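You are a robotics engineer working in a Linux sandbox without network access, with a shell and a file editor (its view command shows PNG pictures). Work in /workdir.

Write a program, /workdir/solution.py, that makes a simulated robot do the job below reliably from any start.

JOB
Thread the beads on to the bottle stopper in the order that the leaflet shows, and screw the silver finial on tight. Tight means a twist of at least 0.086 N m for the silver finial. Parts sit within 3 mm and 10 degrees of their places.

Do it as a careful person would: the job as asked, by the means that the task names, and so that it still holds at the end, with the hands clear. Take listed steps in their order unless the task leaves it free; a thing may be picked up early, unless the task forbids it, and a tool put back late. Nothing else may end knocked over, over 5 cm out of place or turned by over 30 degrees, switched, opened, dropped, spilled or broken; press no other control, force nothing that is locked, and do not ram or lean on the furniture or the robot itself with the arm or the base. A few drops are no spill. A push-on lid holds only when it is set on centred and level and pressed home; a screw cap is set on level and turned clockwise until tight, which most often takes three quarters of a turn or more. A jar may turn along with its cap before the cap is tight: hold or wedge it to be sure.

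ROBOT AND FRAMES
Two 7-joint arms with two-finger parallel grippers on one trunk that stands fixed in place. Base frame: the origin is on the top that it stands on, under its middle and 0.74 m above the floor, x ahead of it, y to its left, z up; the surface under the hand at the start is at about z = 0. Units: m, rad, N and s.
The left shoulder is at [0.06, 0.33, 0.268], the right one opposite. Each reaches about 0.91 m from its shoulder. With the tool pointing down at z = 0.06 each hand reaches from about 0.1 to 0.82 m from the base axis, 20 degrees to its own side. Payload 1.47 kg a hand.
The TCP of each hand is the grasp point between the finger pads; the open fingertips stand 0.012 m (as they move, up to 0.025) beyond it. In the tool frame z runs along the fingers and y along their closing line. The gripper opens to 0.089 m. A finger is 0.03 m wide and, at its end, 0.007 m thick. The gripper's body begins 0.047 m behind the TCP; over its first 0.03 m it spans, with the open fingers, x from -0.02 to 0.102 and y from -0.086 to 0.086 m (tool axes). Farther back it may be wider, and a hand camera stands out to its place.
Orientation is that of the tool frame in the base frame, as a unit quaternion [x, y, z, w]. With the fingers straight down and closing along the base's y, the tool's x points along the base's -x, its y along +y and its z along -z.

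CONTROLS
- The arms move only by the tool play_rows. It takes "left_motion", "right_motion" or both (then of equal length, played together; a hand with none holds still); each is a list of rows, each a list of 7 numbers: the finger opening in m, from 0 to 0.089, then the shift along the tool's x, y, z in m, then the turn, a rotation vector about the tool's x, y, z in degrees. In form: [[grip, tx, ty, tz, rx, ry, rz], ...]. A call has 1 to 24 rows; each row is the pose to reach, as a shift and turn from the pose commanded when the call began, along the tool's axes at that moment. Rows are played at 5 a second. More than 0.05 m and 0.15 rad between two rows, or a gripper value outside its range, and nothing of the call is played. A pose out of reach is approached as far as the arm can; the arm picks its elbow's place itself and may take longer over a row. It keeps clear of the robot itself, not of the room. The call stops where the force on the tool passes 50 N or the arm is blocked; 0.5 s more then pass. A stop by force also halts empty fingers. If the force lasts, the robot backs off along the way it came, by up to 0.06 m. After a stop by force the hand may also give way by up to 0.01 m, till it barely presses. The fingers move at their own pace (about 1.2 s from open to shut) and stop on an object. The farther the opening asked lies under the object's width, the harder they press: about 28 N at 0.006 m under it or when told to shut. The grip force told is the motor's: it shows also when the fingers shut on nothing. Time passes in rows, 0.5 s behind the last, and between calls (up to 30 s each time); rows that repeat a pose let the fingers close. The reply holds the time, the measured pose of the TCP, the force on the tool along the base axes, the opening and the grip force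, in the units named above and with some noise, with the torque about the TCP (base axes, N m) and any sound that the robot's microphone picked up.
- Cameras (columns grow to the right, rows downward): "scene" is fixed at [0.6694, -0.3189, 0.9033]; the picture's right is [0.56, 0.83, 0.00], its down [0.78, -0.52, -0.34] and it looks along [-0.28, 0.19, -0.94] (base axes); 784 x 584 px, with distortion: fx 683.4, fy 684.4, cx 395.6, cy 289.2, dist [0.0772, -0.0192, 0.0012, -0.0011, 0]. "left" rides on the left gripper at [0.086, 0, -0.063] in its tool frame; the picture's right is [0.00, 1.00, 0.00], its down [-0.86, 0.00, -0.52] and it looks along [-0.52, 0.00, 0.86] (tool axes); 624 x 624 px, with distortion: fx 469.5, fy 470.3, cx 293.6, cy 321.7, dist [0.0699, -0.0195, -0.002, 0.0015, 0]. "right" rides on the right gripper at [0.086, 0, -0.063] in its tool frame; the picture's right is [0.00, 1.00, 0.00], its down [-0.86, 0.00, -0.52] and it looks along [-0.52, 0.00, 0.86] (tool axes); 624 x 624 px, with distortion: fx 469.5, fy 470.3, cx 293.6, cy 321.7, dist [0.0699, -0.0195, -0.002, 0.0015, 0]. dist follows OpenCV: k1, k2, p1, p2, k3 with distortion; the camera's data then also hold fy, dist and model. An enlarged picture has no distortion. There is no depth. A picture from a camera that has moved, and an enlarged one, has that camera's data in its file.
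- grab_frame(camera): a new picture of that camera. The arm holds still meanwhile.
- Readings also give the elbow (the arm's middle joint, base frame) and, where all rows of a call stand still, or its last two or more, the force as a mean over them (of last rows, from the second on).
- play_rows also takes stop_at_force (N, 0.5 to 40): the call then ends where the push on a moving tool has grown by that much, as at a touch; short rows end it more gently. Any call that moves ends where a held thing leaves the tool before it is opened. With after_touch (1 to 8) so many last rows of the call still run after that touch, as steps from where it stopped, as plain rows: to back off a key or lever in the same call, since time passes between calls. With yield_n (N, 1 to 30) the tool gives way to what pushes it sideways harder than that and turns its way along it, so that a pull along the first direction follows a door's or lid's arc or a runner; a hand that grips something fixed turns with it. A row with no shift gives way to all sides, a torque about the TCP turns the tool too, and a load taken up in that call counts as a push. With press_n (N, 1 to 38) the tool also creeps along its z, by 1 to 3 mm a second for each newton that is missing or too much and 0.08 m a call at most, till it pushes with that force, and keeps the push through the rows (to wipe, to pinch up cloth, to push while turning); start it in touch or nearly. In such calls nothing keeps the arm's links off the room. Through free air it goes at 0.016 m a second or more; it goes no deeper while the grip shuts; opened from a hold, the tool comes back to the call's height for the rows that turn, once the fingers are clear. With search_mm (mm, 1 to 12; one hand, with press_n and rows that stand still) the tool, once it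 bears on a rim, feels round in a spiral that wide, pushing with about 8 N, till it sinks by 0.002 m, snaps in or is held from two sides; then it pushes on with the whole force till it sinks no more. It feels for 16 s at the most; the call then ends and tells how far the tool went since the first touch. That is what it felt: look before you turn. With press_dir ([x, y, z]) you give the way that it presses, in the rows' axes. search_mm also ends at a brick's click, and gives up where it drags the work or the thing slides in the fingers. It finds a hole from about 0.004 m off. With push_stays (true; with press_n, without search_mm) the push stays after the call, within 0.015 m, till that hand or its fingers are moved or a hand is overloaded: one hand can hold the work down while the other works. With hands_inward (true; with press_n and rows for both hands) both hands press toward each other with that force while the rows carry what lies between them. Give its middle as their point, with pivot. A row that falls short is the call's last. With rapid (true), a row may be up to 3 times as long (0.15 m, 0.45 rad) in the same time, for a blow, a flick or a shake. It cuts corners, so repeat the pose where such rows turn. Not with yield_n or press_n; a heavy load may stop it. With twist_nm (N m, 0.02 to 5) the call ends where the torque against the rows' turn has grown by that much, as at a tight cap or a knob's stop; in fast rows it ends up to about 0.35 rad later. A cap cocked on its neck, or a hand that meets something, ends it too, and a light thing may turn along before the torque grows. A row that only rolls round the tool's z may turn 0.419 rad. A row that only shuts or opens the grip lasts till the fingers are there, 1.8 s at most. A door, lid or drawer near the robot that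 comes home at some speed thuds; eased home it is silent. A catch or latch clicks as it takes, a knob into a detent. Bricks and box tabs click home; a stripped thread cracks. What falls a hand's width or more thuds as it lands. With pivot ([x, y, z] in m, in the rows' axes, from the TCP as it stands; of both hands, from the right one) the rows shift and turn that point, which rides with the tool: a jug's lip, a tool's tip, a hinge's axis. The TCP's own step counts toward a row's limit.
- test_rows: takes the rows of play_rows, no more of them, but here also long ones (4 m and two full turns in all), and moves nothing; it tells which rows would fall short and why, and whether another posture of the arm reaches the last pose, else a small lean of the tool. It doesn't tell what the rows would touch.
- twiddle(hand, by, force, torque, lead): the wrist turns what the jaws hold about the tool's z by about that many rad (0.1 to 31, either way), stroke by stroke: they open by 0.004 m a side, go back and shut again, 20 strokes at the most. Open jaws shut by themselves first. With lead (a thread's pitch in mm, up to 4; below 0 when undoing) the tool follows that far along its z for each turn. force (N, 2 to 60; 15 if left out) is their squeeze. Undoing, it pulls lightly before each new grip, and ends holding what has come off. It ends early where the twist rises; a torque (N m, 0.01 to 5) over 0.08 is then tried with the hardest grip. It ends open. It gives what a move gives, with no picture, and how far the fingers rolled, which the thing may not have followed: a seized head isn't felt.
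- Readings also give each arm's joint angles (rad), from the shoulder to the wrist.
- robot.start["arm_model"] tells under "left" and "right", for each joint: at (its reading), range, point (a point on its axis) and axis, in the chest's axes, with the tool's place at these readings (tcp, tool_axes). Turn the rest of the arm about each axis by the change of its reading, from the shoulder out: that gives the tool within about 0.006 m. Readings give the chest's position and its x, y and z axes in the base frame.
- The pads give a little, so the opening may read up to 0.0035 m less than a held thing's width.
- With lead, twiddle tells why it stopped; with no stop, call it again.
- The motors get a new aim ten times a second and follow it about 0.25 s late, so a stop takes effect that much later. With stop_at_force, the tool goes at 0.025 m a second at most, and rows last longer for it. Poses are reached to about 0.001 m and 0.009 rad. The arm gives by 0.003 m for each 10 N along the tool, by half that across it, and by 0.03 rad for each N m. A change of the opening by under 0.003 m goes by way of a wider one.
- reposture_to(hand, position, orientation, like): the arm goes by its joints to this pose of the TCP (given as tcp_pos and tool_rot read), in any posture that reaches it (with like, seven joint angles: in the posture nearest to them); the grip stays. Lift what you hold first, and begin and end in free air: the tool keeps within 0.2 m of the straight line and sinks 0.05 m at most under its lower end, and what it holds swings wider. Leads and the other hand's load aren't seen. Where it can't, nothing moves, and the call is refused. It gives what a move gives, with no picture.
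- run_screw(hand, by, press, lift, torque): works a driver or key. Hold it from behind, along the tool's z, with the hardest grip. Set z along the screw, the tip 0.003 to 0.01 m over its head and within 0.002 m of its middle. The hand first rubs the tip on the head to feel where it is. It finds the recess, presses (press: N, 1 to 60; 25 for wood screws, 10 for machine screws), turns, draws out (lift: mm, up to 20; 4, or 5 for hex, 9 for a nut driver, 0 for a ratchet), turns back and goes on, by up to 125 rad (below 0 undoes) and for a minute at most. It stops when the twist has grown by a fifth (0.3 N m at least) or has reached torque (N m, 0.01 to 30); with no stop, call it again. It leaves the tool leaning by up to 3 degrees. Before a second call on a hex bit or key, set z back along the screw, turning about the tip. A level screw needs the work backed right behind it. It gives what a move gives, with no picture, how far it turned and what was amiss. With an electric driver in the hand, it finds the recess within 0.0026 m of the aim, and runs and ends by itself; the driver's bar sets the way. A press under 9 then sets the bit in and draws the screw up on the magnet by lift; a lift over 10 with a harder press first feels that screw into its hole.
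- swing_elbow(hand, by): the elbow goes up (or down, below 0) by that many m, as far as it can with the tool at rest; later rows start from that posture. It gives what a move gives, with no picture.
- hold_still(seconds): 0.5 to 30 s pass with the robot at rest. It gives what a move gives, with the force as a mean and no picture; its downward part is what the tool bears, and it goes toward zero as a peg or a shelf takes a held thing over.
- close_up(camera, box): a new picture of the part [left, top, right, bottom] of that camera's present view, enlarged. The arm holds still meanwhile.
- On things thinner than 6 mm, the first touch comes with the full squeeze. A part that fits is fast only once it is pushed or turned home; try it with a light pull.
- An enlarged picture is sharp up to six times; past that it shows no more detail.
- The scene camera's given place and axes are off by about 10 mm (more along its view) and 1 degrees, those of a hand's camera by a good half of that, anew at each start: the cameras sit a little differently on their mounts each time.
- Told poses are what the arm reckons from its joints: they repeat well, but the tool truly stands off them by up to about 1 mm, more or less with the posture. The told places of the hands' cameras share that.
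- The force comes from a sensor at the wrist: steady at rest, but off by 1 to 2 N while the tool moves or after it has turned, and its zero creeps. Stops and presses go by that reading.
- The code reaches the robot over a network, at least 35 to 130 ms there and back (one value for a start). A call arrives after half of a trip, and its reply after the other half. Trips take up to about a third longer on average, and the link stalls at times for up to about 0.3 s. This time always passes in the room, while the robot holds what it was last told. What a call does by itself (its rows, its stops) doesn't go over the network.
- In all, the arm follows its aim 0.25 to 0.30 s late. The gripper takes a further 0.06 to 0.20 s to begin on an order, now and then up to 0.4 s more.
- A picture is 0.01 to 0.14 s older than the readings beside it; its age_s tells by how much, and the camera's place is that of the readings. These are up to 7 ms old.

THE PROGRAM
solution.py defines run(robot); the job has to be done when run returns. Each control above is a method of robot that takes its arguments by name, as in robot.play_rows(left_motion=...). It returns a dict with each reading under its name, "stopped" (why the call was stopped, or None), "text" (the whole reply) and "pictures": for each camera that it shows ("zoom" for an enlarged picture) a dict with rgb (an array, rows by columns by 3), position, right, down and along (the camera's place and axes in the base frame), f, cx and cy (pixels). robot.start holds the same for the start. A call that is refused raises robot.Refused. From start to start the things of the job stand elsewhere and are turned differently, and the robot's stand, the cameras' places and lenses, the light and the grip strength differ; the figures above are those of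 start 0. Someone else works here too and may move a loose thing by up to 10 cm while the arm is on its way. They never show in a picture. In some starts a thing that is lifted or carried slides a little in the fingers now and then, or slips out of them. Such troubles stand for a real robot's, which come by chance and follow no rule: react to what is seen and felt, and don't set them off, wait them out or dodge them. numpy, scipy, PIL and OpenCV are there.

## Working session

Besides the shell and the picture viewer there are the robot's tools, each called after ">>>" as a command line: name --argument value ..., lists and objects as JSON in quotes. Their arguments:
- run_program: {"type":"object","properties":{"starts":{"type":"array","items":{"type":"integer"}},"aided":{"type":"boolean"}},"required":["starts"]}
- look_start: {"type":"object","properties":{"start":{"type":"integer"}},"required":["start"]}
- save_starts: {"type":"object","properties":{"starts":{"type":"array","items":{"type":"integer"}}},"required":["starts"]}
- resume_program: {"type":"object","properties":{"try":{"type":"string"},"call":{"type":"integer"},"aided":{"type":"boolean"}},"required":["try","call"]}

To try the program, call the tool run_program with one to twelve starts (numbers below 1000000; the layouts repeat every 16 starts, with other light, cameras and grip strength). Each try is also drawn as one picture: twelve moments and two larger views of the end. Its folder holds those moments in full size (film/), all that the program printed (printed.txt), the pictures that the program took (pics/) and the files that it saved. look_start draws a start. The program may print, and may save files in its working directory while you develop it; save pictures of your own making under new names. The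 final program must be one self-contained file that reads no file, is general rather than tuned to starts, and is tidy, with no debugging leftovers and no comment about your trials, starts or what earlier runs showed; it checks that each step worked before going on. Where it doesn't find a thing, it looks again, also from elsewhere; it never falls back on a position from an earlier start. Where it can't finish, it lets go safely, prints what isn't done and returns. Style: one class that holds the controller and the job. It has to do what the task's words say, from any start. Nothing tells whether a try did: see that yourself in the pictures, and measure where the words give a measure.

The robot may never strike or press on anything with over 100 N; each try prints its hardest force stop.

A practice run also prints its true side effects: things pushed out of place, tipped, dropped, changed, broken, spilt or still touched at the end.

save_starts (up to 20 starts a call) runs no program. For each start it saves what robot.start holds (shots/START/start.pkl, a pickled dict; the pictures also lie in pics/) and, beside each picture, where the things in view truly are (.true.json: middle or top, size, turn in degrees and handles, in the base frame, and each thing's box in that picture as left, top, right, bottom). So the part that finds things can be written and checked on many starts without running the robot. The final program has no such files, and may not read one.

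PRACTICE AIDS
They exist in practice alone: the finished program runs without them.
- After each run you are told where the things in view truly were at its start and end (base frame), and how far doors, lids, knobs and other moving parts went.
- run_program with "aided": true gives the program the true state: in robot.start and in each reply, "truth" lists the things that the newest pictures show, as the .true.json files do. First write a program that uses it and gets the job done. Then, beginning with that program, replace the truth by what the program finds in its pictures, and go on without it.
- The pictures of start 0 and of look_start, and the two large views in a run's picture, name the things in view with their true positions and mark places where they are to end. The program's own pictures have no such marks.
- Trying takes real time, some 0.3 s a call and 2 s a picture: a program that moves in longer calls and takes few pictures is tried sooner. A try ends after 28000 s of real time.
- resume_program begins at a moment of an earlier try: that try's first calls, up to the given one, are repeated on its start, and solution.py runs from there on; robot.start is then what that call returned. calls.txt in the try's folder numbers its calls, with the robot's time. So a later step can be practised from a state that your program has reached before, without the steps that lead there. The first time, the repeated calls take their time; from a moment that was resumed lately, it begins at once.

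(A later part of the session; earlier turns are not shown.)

>>> run_program --starts '[200,201,202,203,204,205,206,207,208,209,210,211]' --aided false

```text
start 200: the program ran to its end; ended at 558 s after 384 calls; force stops 0; side effects: none; picture: runs/027_start200/film.png
truly, at the start (base frame, m): gold spacer bead middle [0.426, -0.196, 0.013], turned 42.0 degrees; teal faceted bead middle [0.355, 0.136, 0.019], turned -73.0 degrees; white pearl bead middle [0.422, 0.065, 0.019], turned -28.0 degrees; pink drum bead middle [0.55, -0.102, 0.008], turned 113.0 degrees; gold spacer bead middle [0.406, -0.068, 0.013], turned -76.0 degrees; silver finial middle [0.328, -0.109, 0.021], turned -138.0 degrees; red pearl bead middle [0.475, 0.135, 0.019], turned 90.0 degrees; bottle stopper middle [0.395, -0.01, 0.085], turned 90.0 degrees; bead board middle [0.425, -0.01, 0.029], turned 90.0 degrees; stopper leaflet middle [0.169, 0.022, 0.133], turned 90.0 degrees; purple faceted bead middle [0.475, -0.155, 0.019], turned 90.0 degrees
truly, at the end (base frame, m): gold spacer bead middle [0.396, -0.01, 0.145], turned 47.0 degrees; teal faceted bead middle [0.395, -0.01, 0.093], turned -57.0 degrees; white pearl bead middle [0.396, -0.01, 0.114], turned 78.0 degrees; pink drum bead middle [0.396, -0.01, 0.132], turned 113.0 degrees; gold spacer bead middle [0.395, -0.01, 0.077], turned -73.0 degrees; silver finial middle [0.396, -0.01, 0.163], turned 152.0 degrees; purple faceted bead middle [0.475, -0.155, 0.019], turned 90.0 degrees
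The leaflet shows: gold spacer, teal faceted bead, white pearl, pink drum, gold spacer.
Trouble in "fetch": stopped in row 7 (left hand): the held thing left the tool; the commanded pose is now the measured one.
The finial bears a twist of 0.18 N m.
Done.

start 201: the program ran to its end; ended at 461 s after 314 calls; force stops 0; side effects: none; picture: runs/027_start201/film.png
truly, at the start (base frame, m): gold spacer bead middle [0.431, 0.161, 0.013], turned -56.0 degrees; teal faceted bead middle [0.439, 0.306, 0.011], turned -15.0 degrees; white pearl bead middle [0.365, 0.087, 0.019], turned 80.0 degrees; pink drum bead middle [0.519, 0.189, 0.016], turned -84.0 degrees; gold spacer bead middle [0.381, -0.122, 0.013], turned 164.0 degrees; silver finial middle [0.557, 0.112, 0.013], turned 170.0 degrees; red pearl bead middle [0.475, 0.185, 0.019], turned 90.0 degrees; bottle stopper middle [0.395, 0.04, 0.085], turned 90.0 degrees; purple faceted bead middle [0.475, -0.105, 0.019], turned 90.0 degrees; stopper leaflet middle [0.187, 0.038, 0.133], turned 93.0 degrees; bead board middle [0.425, 0.04, 0.029], turned 90.0 degrees
truly, at the end (base frame, m): gold spacer bead middle [0.396, 0.04, 0.077], turned -83.0 degrees; teal faceted bead middle [0.396, 0.04, 0.093], turned -21.0 degrees; white pearl bead middle [0.396, 0.04, 0.114], turned 81.0 degrees; pink drum bead middle [0.396, 0.04, 0.132], turned -87.0 degrees; gold spacer bead middle [0.396, 0.04, 0.145], turned 179.0 degrees; silver finial middle [0.396, 0.04, 0.163], turned 69.0 degrees; red pearl bead middle [0.475, 0.185, 0.019], turned 90.0 degrees
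The leaflet shows: gold spacer, teal faceted bead, white pearl, pink drum, gold spacer.
The finial bears a twist of 0.15 N m.
Done.

start 202: the program ran to its end; ended at 495 s after 325 calls; force stops 0; side effects: none; picture: runs/027_start202/film.png
truly, at the start (base frame, m): gold spacer bead middle [0.358, 0.1, 0.013], turned -20.0 degrees; teal faceted bead middle [0.469, -0.041, 0.019], turned 35.0 degrees; white pearl bead middle [0.519, 0.016, 0.019], turned -20.0 degrees; pink drum bead middle [0.56, -0.078, 0.008], turned -164.0 degrees; gold spacer bead middle [0.576, -0.126, 0.005], turned 111.0 degrees; silver finial middle [0.563, 0.1, 0.013], turned 109.0 degrees; bottle stopper middle [0.395, -0.01, 0.085], turned 90.0 degrees; red pearl bead middle [0.475, 0.135, 0.019], turned 90.0 degrees; stopper leaflet middle [0.187, 0.0, 0.133], turned 91.0 degrees; purple faceted bead middle [0.475, -0.155, 0.019], turned 90.0 degrees; bead board middle [0.425, -0.01, 0.029], turned 90.0 degrees
truly, at the end (base frame, m): gold spacer bead middle [0.394, -0.01, 0.077], turned -23.0 degrees; teal faceted bead middle [0.394, -0.01, 0.093], turned 43.0 degrees; white pearl bead middle [0.393, -0.01, 0.114], turned -24.0 degrees; pink drum bead middle [0.394, -0.01, 0.132], turned -162.0 degrees; gold spacer bead middle [0.393, -0.01, 0.145], turned 111.0 degrees; silver finial middle [0.394, -0.01, 0.163], turned -27.0 degrees; purple faceted bead middle [0.474, -0.155, 0.019], turned 90.0 degrees
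The leaflet shows: gold spacer, teal faceted bead, white pearl, pink drum, gold spacer.
The finial bears a twist of 0.18 N m.
Done.

start 203: the program ran to its end; ended at 462 s after 318 calls; force stops 0; side effects: none; picture: runs/027_start203/film.png
truly, at the start (base frame, m): gold spacer bead middle [0.353, 0.036, 0.013], turned -41.0 degrees; teal faceted bead middle [0.364, -0.065, 0.019], turned 103.0 degrees; white pearl bead middle [0.421, -0.271, 0.011], turned -56.0 degrees; pink drum bead middle [0.389, -0.13, 0.016], turned -87.0 degrees; gold spacer bead middle [0.398, 0.057, 0.013], turned 107.0 degrees; silver finial middle [0.56, 0.062, 0.013], turned -117.0 degrees; purple faceted bead middle [0.475, -0.155, 0.019], turned 90.0 degrees; bottle stopper middle [0.395, -0.01, 0.085], turned 90.0 degrees; stopper leaflet middle [0.179, 0.036, 0.133], turned 89.0 degrees; red pearl bead middle [0.475, 0.135, 0.019], turned 90.0 degrees; bead board middle [0.425, -0.01, 0.029], turned 90.0 degrees
truly, at the end (base frame, m): gold spacer bead middle [0.395, -0.011, 0.077], turned -51.0 degrees; teal faceted bead middle [0.395, -0.01, 0.093], turned 105.0 degrees; white pearl bead middle [0.396, -0.01, 0.114], turned -54.0 degrees; pink drum bead middle [0.396, -0.011, 0.132], turned -93.0 degrees; gold spacer bead middle [0.395, -0.01, 0.145], turned 94.0 degrees; silver finial middle [0.396, -0.01, 0.163], turned 105.0 degrees; purple faceted bead middle [0.475, -0.155, 0.019], turned 90.0 degrees
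The leaflet shows: gold spacer, teal faceted bead, white pearl, pink drum, gold spacer.
The finial bears a twist of 0.17 N m.
Done.

start 204: the program ran to its end; ended at 546 s after 378 calls; force stops 0; side effects: none; picture: runs/027_start204/film.png
truly, at the start (base frame, m): gold spacer bead middle [0.476, 0.198, 0.013], turned -92.0 degrees; teal faceted bead middle [0.576, -0.072, 0.011], turned 83.0 degrees; white pearl bead middle [0.566, 0.072, 0.011], turned 143.0 degrees; pink drum bead middle [0.493, -0.056, 0.016], turned 10.0 degrees; gold spacer bead middle [0.509, 0.089, 0.013], turned -159.0 degrees; silver finial middle [0.415, 0.234, 0.013], turned 125.0 degrees; bottle stopper middle [0.395, -0.01, 0.085], turned 90.0 degrees; stopper leaflet middle [0.194, -0.042, 0.133], turned 95.0 degrees; red pearl bead middle [0.475, 0.135, 0.019], turned 90.0 degrees; purple faceted bead middle [0.475, -0.155, 0.019], turned 90.0 degrees; bead board middle [0.425, -0.01, 0.029], turned 90.0 degrees
truly, at the end (base frame, m): gold spacer bead middle [0.397, -0.01, 0.145], turned -96.0 degrees; teal faceted bead middle [0.397, -0.009, 0.093], turned 81.0 degrees; white pearl bead middle [0.397, -0.01, 0.114], turned 136.0 degrees; pink drum bead middle [0.397, -0.01, 0.132], turned 12.0 degrees; gold spacer bead middle [0.397, -0.01, 0.077], turned -144.0 degrees; silver finial middle [0.397, -0.01, 0.163], turned 52.0 degrees; purple faceted bead middle [0.476, -0.155, 0.019], turned 90.0 degrees
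The leaflet shows: gold spacer, teal faceted bead, white pearl, pink drum, gold spacer.
Trouble in "fetch": the white pearl is no longer where it was.
The finial bears a twist of 0.18 N m.
Done.

start 205: the program ran to its end; ended at 451 s after 308 calls; force stops 0; side effects: none; picture: runs/027_start205/film.png
truly, at the start (base frame, m): gold spacer bead middle [0.364, -0.002, 0.013], turned -35.0 degrees; teal faceted bead middle [0.566, 0.079, 0.011], turned -53.0 degrees; white pearl bead middle [0.58, 0.22, 0.011], turned -91.0 degrees; pink drum bead middle [0.572, 0.161, 0.008], turned -112.0 degrees; gold spacer bead middle [0.399, 0.288, 0.013], turned -90.0 degrees; silver finial middle [0.45, 0.298, 0.021], turned -11.0 degrees; bottle stopper middle [0.395, 0.09, 0.085], turned 90.0 degrees; purple faceted bead middle [0.475, -0.055, 0.019], turned 90.0 degrees; bead board middle [0.425, 0.09, 0.029], turned 90.0 degrees; stopper leaflet middle [0.19, 0.0, 0.133], turned 91.0 degrees; red pearl bead middle [0.475, 0.235, 0.019], turned 90.0 degrees
truly, at the end (base frame, m): gold spacer bead middle [0.395, 0.09, 0.077], turned -39.0 degrees; teal faceted bead middle [0.395, 0.09, 0.093], turned -53.0 degrees; white pearl bead middle [0.395, 0.09, 0.114], turned -94.0 degrees; pink drum bead middle [0.395, 0.09, 0.132], turned -115.0 degrees; gold spacer bead middle [0.395, 0.09, 0.145], turned -96.0 degrees; silver finial middle [0.395, 0.09, 0.163], turned -134.0 degrees; red pearl bead middle [0.475, 0.235, 0.019], turned 90.0 degrees
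The leaflet shows: gold spacer, teal faceted bead, white pearl, pink drum, gold spacer.
The finial bears a twist of 0.15 N m.
Done.

start 206: the program ran to its end; ended at 558 s after 379 calls; force stops 0; side effects: none; picture: runs/027_start206/film.png
truly, at the start (base frame, m): gold spacer bead middle [0.388, -0.055, 0.013], turned 90.0 degrees; teal faceted bead middle [0.367, 0.09, 0.019], turned 128.0 degrees; white pearl bead middle [0.396, -0.27, 0.011], turned 104.0 degrees; pink drum bead middle [0.535, -0.179, 0.012], turned 91.0 degrees; gold spacer bead middle [0.363, 0.039, 0.013], turned -51.0 degrees; silver finial middle [0.564, 0.104, 0.013], turned -177.0 degrees; purple faceted bead middle [0.475, -0.155, 0.019], turned 90.0 degrees; bottle stopper middle [0.395, -0.01, 0.085], turned 90.0 degrees; stopper leaflet middle [0.179, 0.011, 0.133], turned 85.0 degrees; red pearl bead middle [0.475, 0.135, 0.019], turned 90.0 degrees; bead board middle [0.425, -0.01, 0.029], turned 90.0 degrees
truly, at the end (base frame, m): gold spacer bead middle [0.396, -0.01, 0.145], turned 94.0 degrees; teal faceted bead middle [0.396, -0.01, 0.093], turned 121.0 degrees; white pearl bead middle [0.396, -0.01, 0.114], turned 106.0 degrees; pink drum bead middle [0.396, -0.01, 0.132], turned 100.0 degrees; gold spacer bead middle [0.396, -0.01, 0.077], turned -58.0 degrees; silver finial middle [0.396, -0.01, 0.163], turned 110.0 degrees; purple faceted bead middle [0.475, -0.155, 0.019], turned 90.0 degrees
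The leaflet shows: gold spacer, teal faceted bead, white pearl, pink drum, gold spacer.
Trouble in "fetch": the gold spacer is no longer where it was.
The finial bears a twist of 0.20 N m.
Done.

start 207: the program ran to its end; ended at 535 s after 358 calls; force stops 0; side effects: none; picture: runs/027_start207/film.png
truly, at the start (base frame, m): gold spacer bead middle [0.491, 0.176, 0.013], turned 16.0 degrees; teal faceted bead middle [0.504, 0.122, 0.019], turned 14.0 degrees; white pearl bead middle [0.41, 0.032, 0.019], turned -9.0 degrees; pink drum bead middle [0.351, -0.013, 0.016], turned 164.0 degrees; gold spacer bead middle [0.532, -0.08, 0.009], turned 120.0 degrees; silver finial middle [0.37, 0.241, 0.021], turned -38.0 degrees; bottle stopper middle [0.395, 0.09, 0.085], turned 90.0 degrees; bead board middle [0.425, 0.09, 0.029], turned 90.0 degrees; stopper leaflet middle [0.195, -0.02, 0.133], turned 87.0 degrees; red pearl bead middle [0.475, 0.235, 0.019], turned 90.0 degrees; purple faceted bead middle [0.475, -0.055, 0.019], turned 90.0 degrees
truly, at the end (base frame, m): gold spacer bead middle [0.396, 0.091, 0.077], turned 16.0 degrees; teal faceted bead middle [0.395, 0.091, 0.093], turned 16.0 degrees; white pearl bead middle [0.395, 0.09, 0.114], turned -6.0 degrees; pink drum bead middle [0.395, 0.091, 0.132], turned 159.0 degrees; gold spacer bead middle [0.395, 0.09, 0.145], turned 122.0 degrees; silver finial middle [0.395, 0.09, 0.163], turned 177.0 degrees; red pearl bead middle [0.475, 0.235, 0.019], turned 90.0 degrees
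The leaflet shows: gold spacer, teal faceted bead, white pearl, pink drum, gold spacer.
Trouble in "fetch": the teal faceted bead is no longer where it was.
The finial bears a twist of 0.27 N m.
Done.

start 208: the program ran to its end; ended at 457 s after 333 calls; force stops 0; side effects: none; picture: runs/027_start208/film.png
truly, at the start (base frame, m): gold spacer bead middle [0.392, -0.325, 0.005], turned 166.0 degrees; white pearl bead middle [0.396, -0.235, 0.019], turned 55.0 degrees; pink drum bead middle [0.523, -0.081, 0.016], turned -9.0 degrees; gold spacer bead middle [0.331, -0.097, 0.013], turned 28.0 degrees; silver finial middle [0.472, -0.05, 0.021], turned 58.0 degrees; bottle stopper middle [0.395, -0.06, 0.085], turned 90.0 degrees; bead board middle [0.425, -0.06, 0.029], turned 90.0 degrees; red pearl bead middle [0.475, 0.085, 0.019], turned 90.0 degrees; purple faceted bead middle [0.475, -0.205, 0.019], turned 90.0 degrees; stopper leaflet middle [0.181, -0.005, 0.133], turned 87.0 degrees
truly, at the end (base frame, m): gold spacer bead middle [0.394, -0.061, 0.145], turned 145.0 degrees; teal faceted bead middle [0.394, -0.061, 0.093], turned -70.0 degrees; white pearl bead middle [0.394, -0.061, 0.114], turned 53.0 degrees; pink drum bead middle [0.394, -0.061, 0.132], turned -7.0 degrees; gold spacer bead middle [0.394, -0.061, 0.077], turned 8.0 degrees; silver finial middle [0.394, -0.061, 0.163], turned -56.0 degrees; purple faceted bead middle [0.474, -0.205, 0.019], turned 90.0 degrees
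The leaflet shows: gold spacer, teal faceted bead, white pearl, pink drum, gold spacer.
The finial bears a twist of 0.19 N m.
Done.

start 209: the program ran to its end; ended at 502 s after 326 calls; force stops 0; side effects: none; picture: runs/027_start209/film.png
truly, at the start (base frame, m): gold spacer bead middle [0.395, -0.025, 0.013], turned 59.0 degrees; teal faceted bead middle [0.543, 0.153, 0.013], turned -90.0 degrees; white pearl bead middle [0.345, 0.163, 0.019], turned -44.0 degrees; pink drum bead middle [0.506, 0.096, 0.016], turned 159.0 degrees; gold spacer bead middle [0.579, 0.116, 0.005], turned -47.0 degrees; silver finial middle [0.408, 0.155, 0.021], turned 60.0 degrees; bottle stopper middle [0.395, 0.09, 0.085], turned 90.0 degrees; stopper leaflet middle [0.198, -0.032, 0.133], turned 90.0 degrees; purple faceted bead middle [0.475, -0.055, 0.019], turned 90.0 degrees; bead board middle [0.425, 0.09, 0.029], turned 90.0 degrees; red pearl bead middle [0.475, 0.235, 0.019], turned 90.0 degrees
truly, at the end (base frame, m): gold spacer bead middle [0.395, 0.09, 0.077], turned 61.0 degrees; teal faceted bead middle [0.395, 0.089, 0.093], turned 7.0 degrees; white pearl bead middle [0.394, 0.089, 0.114], turned -56.0 degrees; pink drum bead middle [0.394, 0.09, 0.132], turned 151.0 degrees; gold spacer bead middle [0.394, 0.089, 0.145], turned -54.0 degrees; silver finial middle [0.394, 0.089, 0.163], turned 12.0 degrees; red pearl bead middle [0.475, 0.235, 0.019], turned 90.0 degrees
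The leaflet shows: gold spacer, teal faceted bead, white pearl, pink drum, gold spacer.
The finial bears a twist of 0.16 N m.
Done.

start 210: the program ran to its end; ended at 556 s after 374 calls; force stops 0; side effects: none; picture: runs/027_start210/film.png
truly, at the start (base frame, m): gold spacer bead middle [0.439, 0.005, 0.013], turned 160.0 degrees; teal faceted bead middle [0.523, -0.139, 0.019], turned 46.0 degrees; white pearl bead middle [0.363, -0.075, 0.019], turned 130.0 degrees; pink drum bead middle [0.566, 0.116, 0.008], turned -2.0 degrees; gold spacer bead middle [0.566, -0.027, 0.005], turned -137.0 degrees; silver finial middle [0.329, 0.053, 0.021], turned 30.0 degrees; red pearl bead middle [0.475, 0.135, 0.019], turned 90.0 degrees; bottle stopper middle [0.395, -0.01, 0.085], turned 90.0 degrees; bead board middle [0.425, -0.01, 0.029], turned 90.0 degrees; stopper leaflet middle [0.184, 0.02, 0.133], turned 90.0 degrees; purple faceted bead middle [0.475, -0.155, 0.019], turned 90.0 degrees
truly, at the end (base frame, m): gold spacer bead middle [0.394, -0.01, 0.077], turned 161.0 degrees; teal faceted bead middle [0.394, -0.011, 0.093], turned 50.0 degrees; white pearl bead middle [0.394, -0.01, 0.114], turned 124.0 degrees; pink drum bead middle [0.394, -0.01, 0.132], turned -7.0 degrees; gold spacer bead middle [0.394, -0.011, 0.145], turned -146.0 degrees; silver finial middle [0.394, -0.01, 0.163], turned -96.0 degrees; purple faceted bead middle [0.475, -0.155, 0.019], turned 90.0 degrees
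The leaflet shows: gold spacer, teal faceted bead, white pearl, pink drum, gold spacer.
Trouble in "fetch": the pink drum is no longer where it was.
The finial bears a twist of 0.16 N m.
Done.

start 211: the program ran to its end; ended at 650 s after 430 calls; force stops 0; side effects: none; picture: runs/027_start211/film.png
truly, at the start (base frame, m): gold spacer bead middle [0.505, 0.041, 0.013], turned 174.0 degrees; teal faceted bead middle [0.479, -0.02, 0.019], turned 12.0 degrees; white pearl bead middle [0.346, -0.136, 0.019], turned -156.0 degrees; pink drum bead middle [0.424, -0.14, 0.016], turned 53.0 degrees; gold spacer bead middle [0.556, 0.094, 0.005], turned 40.0 degrees; silver finial middle [0.469, 0.255, 0.013], turned -84.0 degrees; bottle stopper middle [0.395, -0.01, 0.085], turned 90.0 degrees; stopper leaflet middle [0.171, 0.045, 0.133], turned 88.0 degrees; red pearl bead middle [0.475, 0.135, 0.019], turned 90.0 degrees; purple faceted bead middle [0.475, -0.155, 0.019], turned 90.0 degrees; bead board middle [0.425, -0.01, 0.029], turned 90.0 degrees
truly, at the end (base frame, m): gold spacer bead middle [0.395, -0.011, 0.077], turned 174.0 degrees; teal faceted bead middle [0.395, -0.011, 0.093], turned 18.0 degrees; white pearl bead middle [0.394, -0.011, 0.114], turned -151.0 degrees; pink drum bead middle [0.395, -0.011, 0.132], turned 64.0 degrees; gold spacer bead middle [0.395, -0.011, 0.145], turned 33.0 degrees; silver finial middle [0.395, -0.011, 0.163], turned 145.0 degrees; purple faceted bead middle [0.475, -0.155, 0.019], turned 90.0 degrees
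The leaflet shows: gold spacer, teal faceted bead, white pearl, pink drum, gold spacer.
Trouble in "fetch": stopped in row 5 (right hand): the held thing left the tool; the commanded pose is now the measured one.
Trouble in "fetch": it has to be set down and taken anew.
The finial bears a twist of 0.26 N m.
Done.
```

View /workdir/runs/027_start207/film.png

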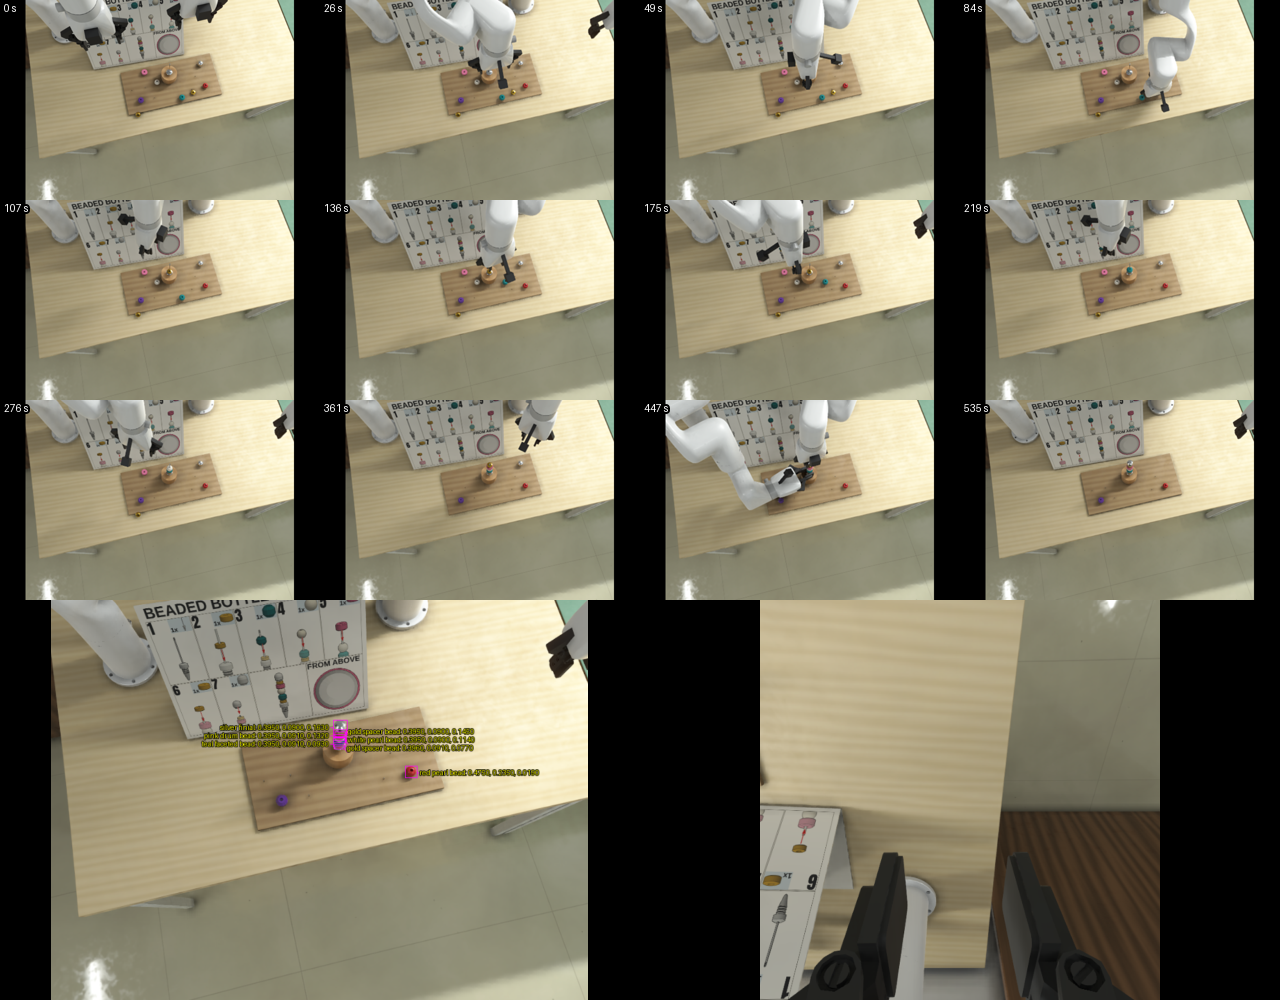

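```bash
cd /workdir && ls runs/027_start207 && tail -75 runs/027_start207/calls.txt | cut -c1-200 | head -70
```

```text
calls.txt
film
film.png
pics
printed.txt
solution.py
284 389.7 s reposture_to
285 391.5 s reposture_to
286 391.6 s close_up
287 392.9 s play_rows
288 397.3 s reposture_to
289 398.6 s play_rows
290 400.8 s play_rows
291 402.3 s play_rows
292 405.9 s play_rows
293 407.4 s play_rows
294 409.0 s reposture_to
295 409.1 s close_up
296 411.6 s reposture_to
297 411.8 s close_up
298 416.9 s reposture_to
299 417.9 s play_rows
300 419.0 s play_rows
301 420.9 s play_rows
302 421.7 s play_rows
303 423.5 s play_rows
304 426.8 s play_rows
305 428.1 s play_rows
306 430.9 s play_rows
307 431.8 s play_rows
308 433.6 s play_rows
309 436.9 s play_rows
310 438.3 s play_rows
311 441.4 s play_rows
312 442.2 s play_rows
313 444.0 s play_rows
314 447.3 s play_rows
315 448.6 s play_rows
316 451.4 s play_rows
317 452.3 s play_rows
318 454.1 s play_rows
319 457.4 s play_rows
320 458.6 s play_rows
321 461.6 s play_rows
322 462.4 s play_rows
323 464.2 s play_rows
324 467.5 s play_rows
325 468.8 s play_rows
326 471.6 s play_rows
327 472.5 s play_rows
328 474.5 s play_rows
329 477.9 s play_rows
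330 479.1 s play_rows
331 482.0 s play_rows
332 482.9 s play_rows
333 484.7 s play_rows
334 488.0 s play_rows
335 489.4 s play_rows
336 492.3 s play_rows
337 493.2 s play_rows
338 495.0 s play_rows
339 498.3 s play_rows
340 499.6 s play_rows
341 502.5 s play_rows
342 503.3 s play_rows
343 505.4 s play_rows
344 508.9 s play_rows
345 509.9 s play_rows
346 512.8 s play_rows
347 513.8 s play_rows
348 515.1 s play_rows
349 518.3 s reposture_to
350 519.5 s play_rows
351 522.0 s play_rows
352 525.4 s reposture_to
353 527.8 s reposture_to
```

```bash
cd /workdir && for d in runs/02[456]_start*; do echo -n "$(basename $d) "; grep stroke $d/dbg.txt | awk '{printf "%s:%s ", $(NF-4), $(NF-2)}'; grep -m1 "pick" $d/dbg.txt | awk '{print "F",$NF}'; done | cut -c1-220; grep -n "tail\|Trouble\|twist" runs/027_start211/printed.txt; tail -42 runs/027_start211/calls.txt | head -30 | awk '{printf "%s ", $2}'
```

```text
024_start5 025_start0 264:0.020 264:0.010 264:0.010 264:0.010 264:0.010 264:0.010 264:0.000 264:0.050 24:0.050 24:0.080 24:0.080 24:0.130 24:0.210 F 28
025_start1 264:0.010 264:0.020 264:0.000 264:0.010 264:0.010 264:-0.010 264:0.000 264:0.040 264:0.120 24:0.190 F 24
025_start10 264:0.020 264:0.010 264:0.010 264:0.020 264:0.010 264:0.000 264:0.000 264:0.030 264:0.100 24:0.290 F 23
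025_start11 264:0.010 264:0.000 264:0.010 264:0.010 264:0.000 264:-0.010 264:-0.010 264:0.050 24:0.060 24:0.070 24:0.080 24:0.170 F 28
025_start12 264:0.020 264:0.010 264:-0.010 264:0.020 264:0.000 264:0.010 264:0.030 264:0.040 24:0.050 24:0.060 24:0.090 24:0.120 24:0.160 F 28
025_start13 F 28
025_start14 264:-0.010 264:0.010 264:0.000 264:0.010 264:0.010 264:0.000 264:0.010 264:0.050 24:0.070 24:0.100 24:0.070 24:0.130 24:0.200 F 61
025_start15 264:0.010 264:-0.010 264:0.000 264:0.020 264:0.000 264:0.020 264:0.020 264:0.050 24:0.080 24:0.070 24:0.100 24:0.130 24:0.140 24:0.230 F 22
025_start3 264:0.010 264:0.000 264:0.020 264:0.010 264:0.020 264:0.000 264:0.000 264:0.040 264:0.140 24:0.260 F 19
025_start6 264:0.010 264:0.000 264:-0.020 264:0.020 264:0.020 264:-0.010 264:-0.010 264:0.040 24:0.040 24:0.070 24:0.070 24:0.130 24:0.190 F 23
025_start8 264:0.000 264:0.010 264:0.020 264:0.010 264:0.000 264:0.010 264:0.010 264:0.050 24:0.030 264:0.190 F 60
025_start9 264:0.000 264:0.010 264:0.000 264:0.010 264:-0.020 264:-0.020 264:0.010 264:0.040 24:0.060 24:0.060 24:0.060 24:0.120 24:0.120 24:0.200 F 19
026_start48 264:0.000 264:0.000 264:0.020 264:0.000 264:-0.020 264:-0.010 264:0.000 264:0.040 24:0.000 264:0.190 F 23
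026_start49 264:-0.030 264:0.010 264:0.020 264:0.000 264:0.020 264:0.000 264:0.000 264:0.020 264:0.090 24:0.190 F 22
026_start50 264:-0.020 264:0.020 264:0.000 264:0.000 264:-0.010 264:0.020 264:-0.020 264:0.040 24:0.060 24:0.040 24:0.110 24:0.120 24:0.160 F 18
026_start52 264:0.010 264:0.000 264:0.000 264:0.020 264:0.020 264:0.000 264:0.000 264:0.030 264:0.150 F 23
026_start54 264:0.020 264:0.020 264:0.000 264:0.000 264:0.020 264:0.010 264:0.000 264:0.020 264:0.090 24:0.140 F 18
026_start55 264:0.020 264:0.000 264:0.010 264:0.010 264:0.020 264:-0.010 264:0.020 264:0.050 24:0.060 24:0.050 24:0.050 24:0.160 F 23
026_start56 264:0.010 264:-0.010 264:0.020 264:0.000 264:0.010 264:0.010 264:0.020 264:0.040 24:0.050 24:0.060 24:0.100 24:0.130 24:0.150 F 21
026_start59 264:-0.010 264:0.010 264:0.010 264:0.010 264:-0.010 264:0.010 264:0.010 264:0.040 24:0.070 24:0.100 24:0.120 24:0.150 F 26
026_start60 264:0.000 264:0.020 264:-0.020 264:0.010 264:0.010 264:0.010 264:0.010 264:0.060 24:0.010 264:0.120 24:0.160 F 23
026_start61 264:0.000 264:0.010 264:-0.010 264:-0.010 264:0.000 264:0.000 264:0.010 264:0.010 264:0.100 24:0.040 24:0.150 F 18
026_start62 264:0.000 264:0.000 264:0.030 264:0.000 264:0.000 264:0.000 264:0.000 264:0.040 24:0.040 24:0.080 24:0.100 24:0.130 24:0.130 24:0.200 F 21
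026_start63 264:-0.030 264:0.000 264:0.010 264:0.000 264:0.000 264:0.010 264:-0.010 264:0.040 24:0.050 24:0.050 24:0.100 24:0.140 F 27
2:Trouble in "fetch": stopped in row 5 (right hand): the held thing left the tool; the commanded pose is now the measured one.
3:Trouble in "fetch": it has to be set down and taken anew.
4:The finial bears a twist of 0.26 N m.
574.6 576.3 579.6 580.8 583.6 584.4 586.2 589.4 590.6 593.4 594.2 595.7 598.9 600.1 603.1 604.0 605.9 609.1 610.5 613.4 614.2 615.9 619.2 620.4 623.2 624.0 625.7 626.6 627.8 628.6 grep: runs/024_start5/dbg.txt: No such file or directory
grep: runs/024_start5/dbg.txt: No such file or directory
```

```bash
cd /workdir && cp solution.py dev/final_v1.py && cat > solution.py <<'EOF'
import numpy as np
def run(robot):
    s = robot.start
    print(s['left_tcp_pos'], s['left_finger_gap'], s['right_finger_gap'], s['left_moment'])
    m0 = s['left_moment'][2]
    for g in (0.019, 0.016, 0.0):
        r = robot.play_rows(left_motion=[[g,0,0,0,0,0,0]])
        print('grip', g, r['left_finger_gap'], r['left_gripper_force'], r['left_moment'][2]-m0)
        for i in range(5):
            r = robot.play_rows(left_motion=[[g,0,0,0,0,0,8],[g,0,0,0,0,0,16]], press_n=3)
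            print(i, 'twist %.2f' % (r['left_moment'][2]-m0), 'other %s' % r['right_moment'], r['stopped'], [l for l in r['text'].split('\n') if 'heard' in l or 'sound' in l or 'crack' in l])
    r = robot.play_rows(left_motion=[[0.04,0,0,0,0,0,0]])
EOF
```

```text
(no output)
```

>>> resume_program --try "027_start207" --call 346

```text
start 207: the program ran to its end; ended at 536 s after 19 calls; force stops 0; side effects: stopper is still touched; bead teal is still touched; picture: runs/028_start207/film.png
truly, at the start (base frame, m): gold spacer bead middle [0.491, 0.176, 0.013], turned 16.0 degrees; teal faceted bead middle [0.504, 0.122, 0.019], turned 14.0 degrees; white pearl bead middle [0.41, 0.032, 0.019], turned -9.0 degrees; pink drum bead middle [0.351, -0.013, 0.016], turned 164.0 degrees; gold spacer bead middle [0.532, -0.08, 0.009], turned 120.0 degrees; silver finial middle [0.37, 0.241, 0.021], turned -38.0 degrees; bottle stopper middle [0.395, 0.09, 0.085], turned 90.0 degrees; bead board middle [0.425, 0.09, 0.029], turned 90.0 degrees; stopper leaflet middle [0.195, -0.02, 0.133], turned 87.0 degrees; red pearl bead middle [0.475, 0.235, 0.019], turned 90.0 degrees; purple faceted bead middle [0.475, -0.055, 0.019], turned 90.0 degrees
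truly, at the end (base frame, m): gold spacer bead middle [0.396, 0.091, 0.077], turned 16.0 degrees; teal faceted bead middle [0.396, 0.091, 0.093], turned 15.0 degrees; white pearl bead middle [0.395, 0.091, 0.114], turned -7.0 degrees; pink drum bead middle [0.395, 0.091, 0.132], turned 158.0 degrees; gold spacer bead middle [0.395, 0.091, 0.145], turned 121.0 degrees; silver finial middle [0.396, 0.091, 0.163], turned 172.0 degrees; bottle stopper middle [0.396, 0.091, 0.085], turned 90.0 degrees; bead board middle [0.425, 0.09, 0.029], turned 90.0 degrees; purple faceted bead middle [0.475, -0.055, 0.019], turned 90.0 degrees; red pearl bead middle [0.475, 0.235, 0.019], turned 90.0 degrees; stopper leaflet middle [0.195, -0.02, 0.133], turned 87.0 degrees
[0.3955, 0.09, 0.1813] 0.0336 0.0265 [-0.01, 0.01, -0.01]
grip 0.019 0.0248 21.4 0.04
0 twist 0.10 other [0.0, 0.09, -0.11] None []
1 twist 0.18 other [0.03, 0.04, -0.17] None []
2 twist 0.12 other [0.07, -0.03, -0.13] None []
3 twist 0.09 other [0.06, 0.02, -0.11] None []
4 twist 0.18 other [-0.02, 0.06, -0.17] None []
grip 0.016 0.0244 27.1 0.13
0 twist 0.14 other [-0.01, 0.02, -0.18] None []
1 twist 0.18 other [-0.09, 0.0, -0.2] None []
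2 twist 0.27 other [0.0, 0.06, -0.28] None []
3 twist 0.13 other [0.02, 0.02, -0.17] None []
4 twist 0.20 other [-0.04, 0.12, -0.23] None []
grip 0.0 0.0248 26.3 0.16
0 twist 0.27 other [-0.03, 0.09, -0.33] None []
1 twist 0.09 other [0.03, 0.03, -0.13] None []
2 twist 0.23 other [0.09, 0.02, -0.27] None []
3 twist 0.26 other [0.0, 0.01, -0.3] None []
4 twist 0.09 other [-0.03, -0.07, -0.14] None []
```

```bash
cd /workdir && grep -h " pick" runs/025_start14/dbg.txt runs/025_start8/dbg.txt | awk '{print $(NF-2), $NF}' | tr '\n' ';'; echo; grep -h " pick" runs/02[0-6]_start*/dbg.txt | grep -v FAIL | awk '{print int($NF/5)*5}' | sort -n | uniq -c | tr '\n' ';'; echo; grep stroke runs/025_start14/dbg.txt | tail -2
```

```text
0.05 61;20.9 28;26.1 28;22.9 27;26.7 23;20.9 28;24.9 24;0.17 60;0.33 108;0.18 156;0.18 204;0.27 252;0.28 300;0.26 348;0.19 396;0.17 444;20.7 22;25.8 22;23.1 21;26.5 24;20.7 23;24.5 22;
     28 15;     92 20;     64 25;
  549/1036 l stroke #365 24 -> 0.130 z 181.4
  554/1050 l stroke #370 24 -> 0.200 z 181.4
```

```bash
cd /workdir && cp dev/final_v1.py solution.py && cmp solution.py runs/027_start200/solution.py && echo same
```

```text
same
```

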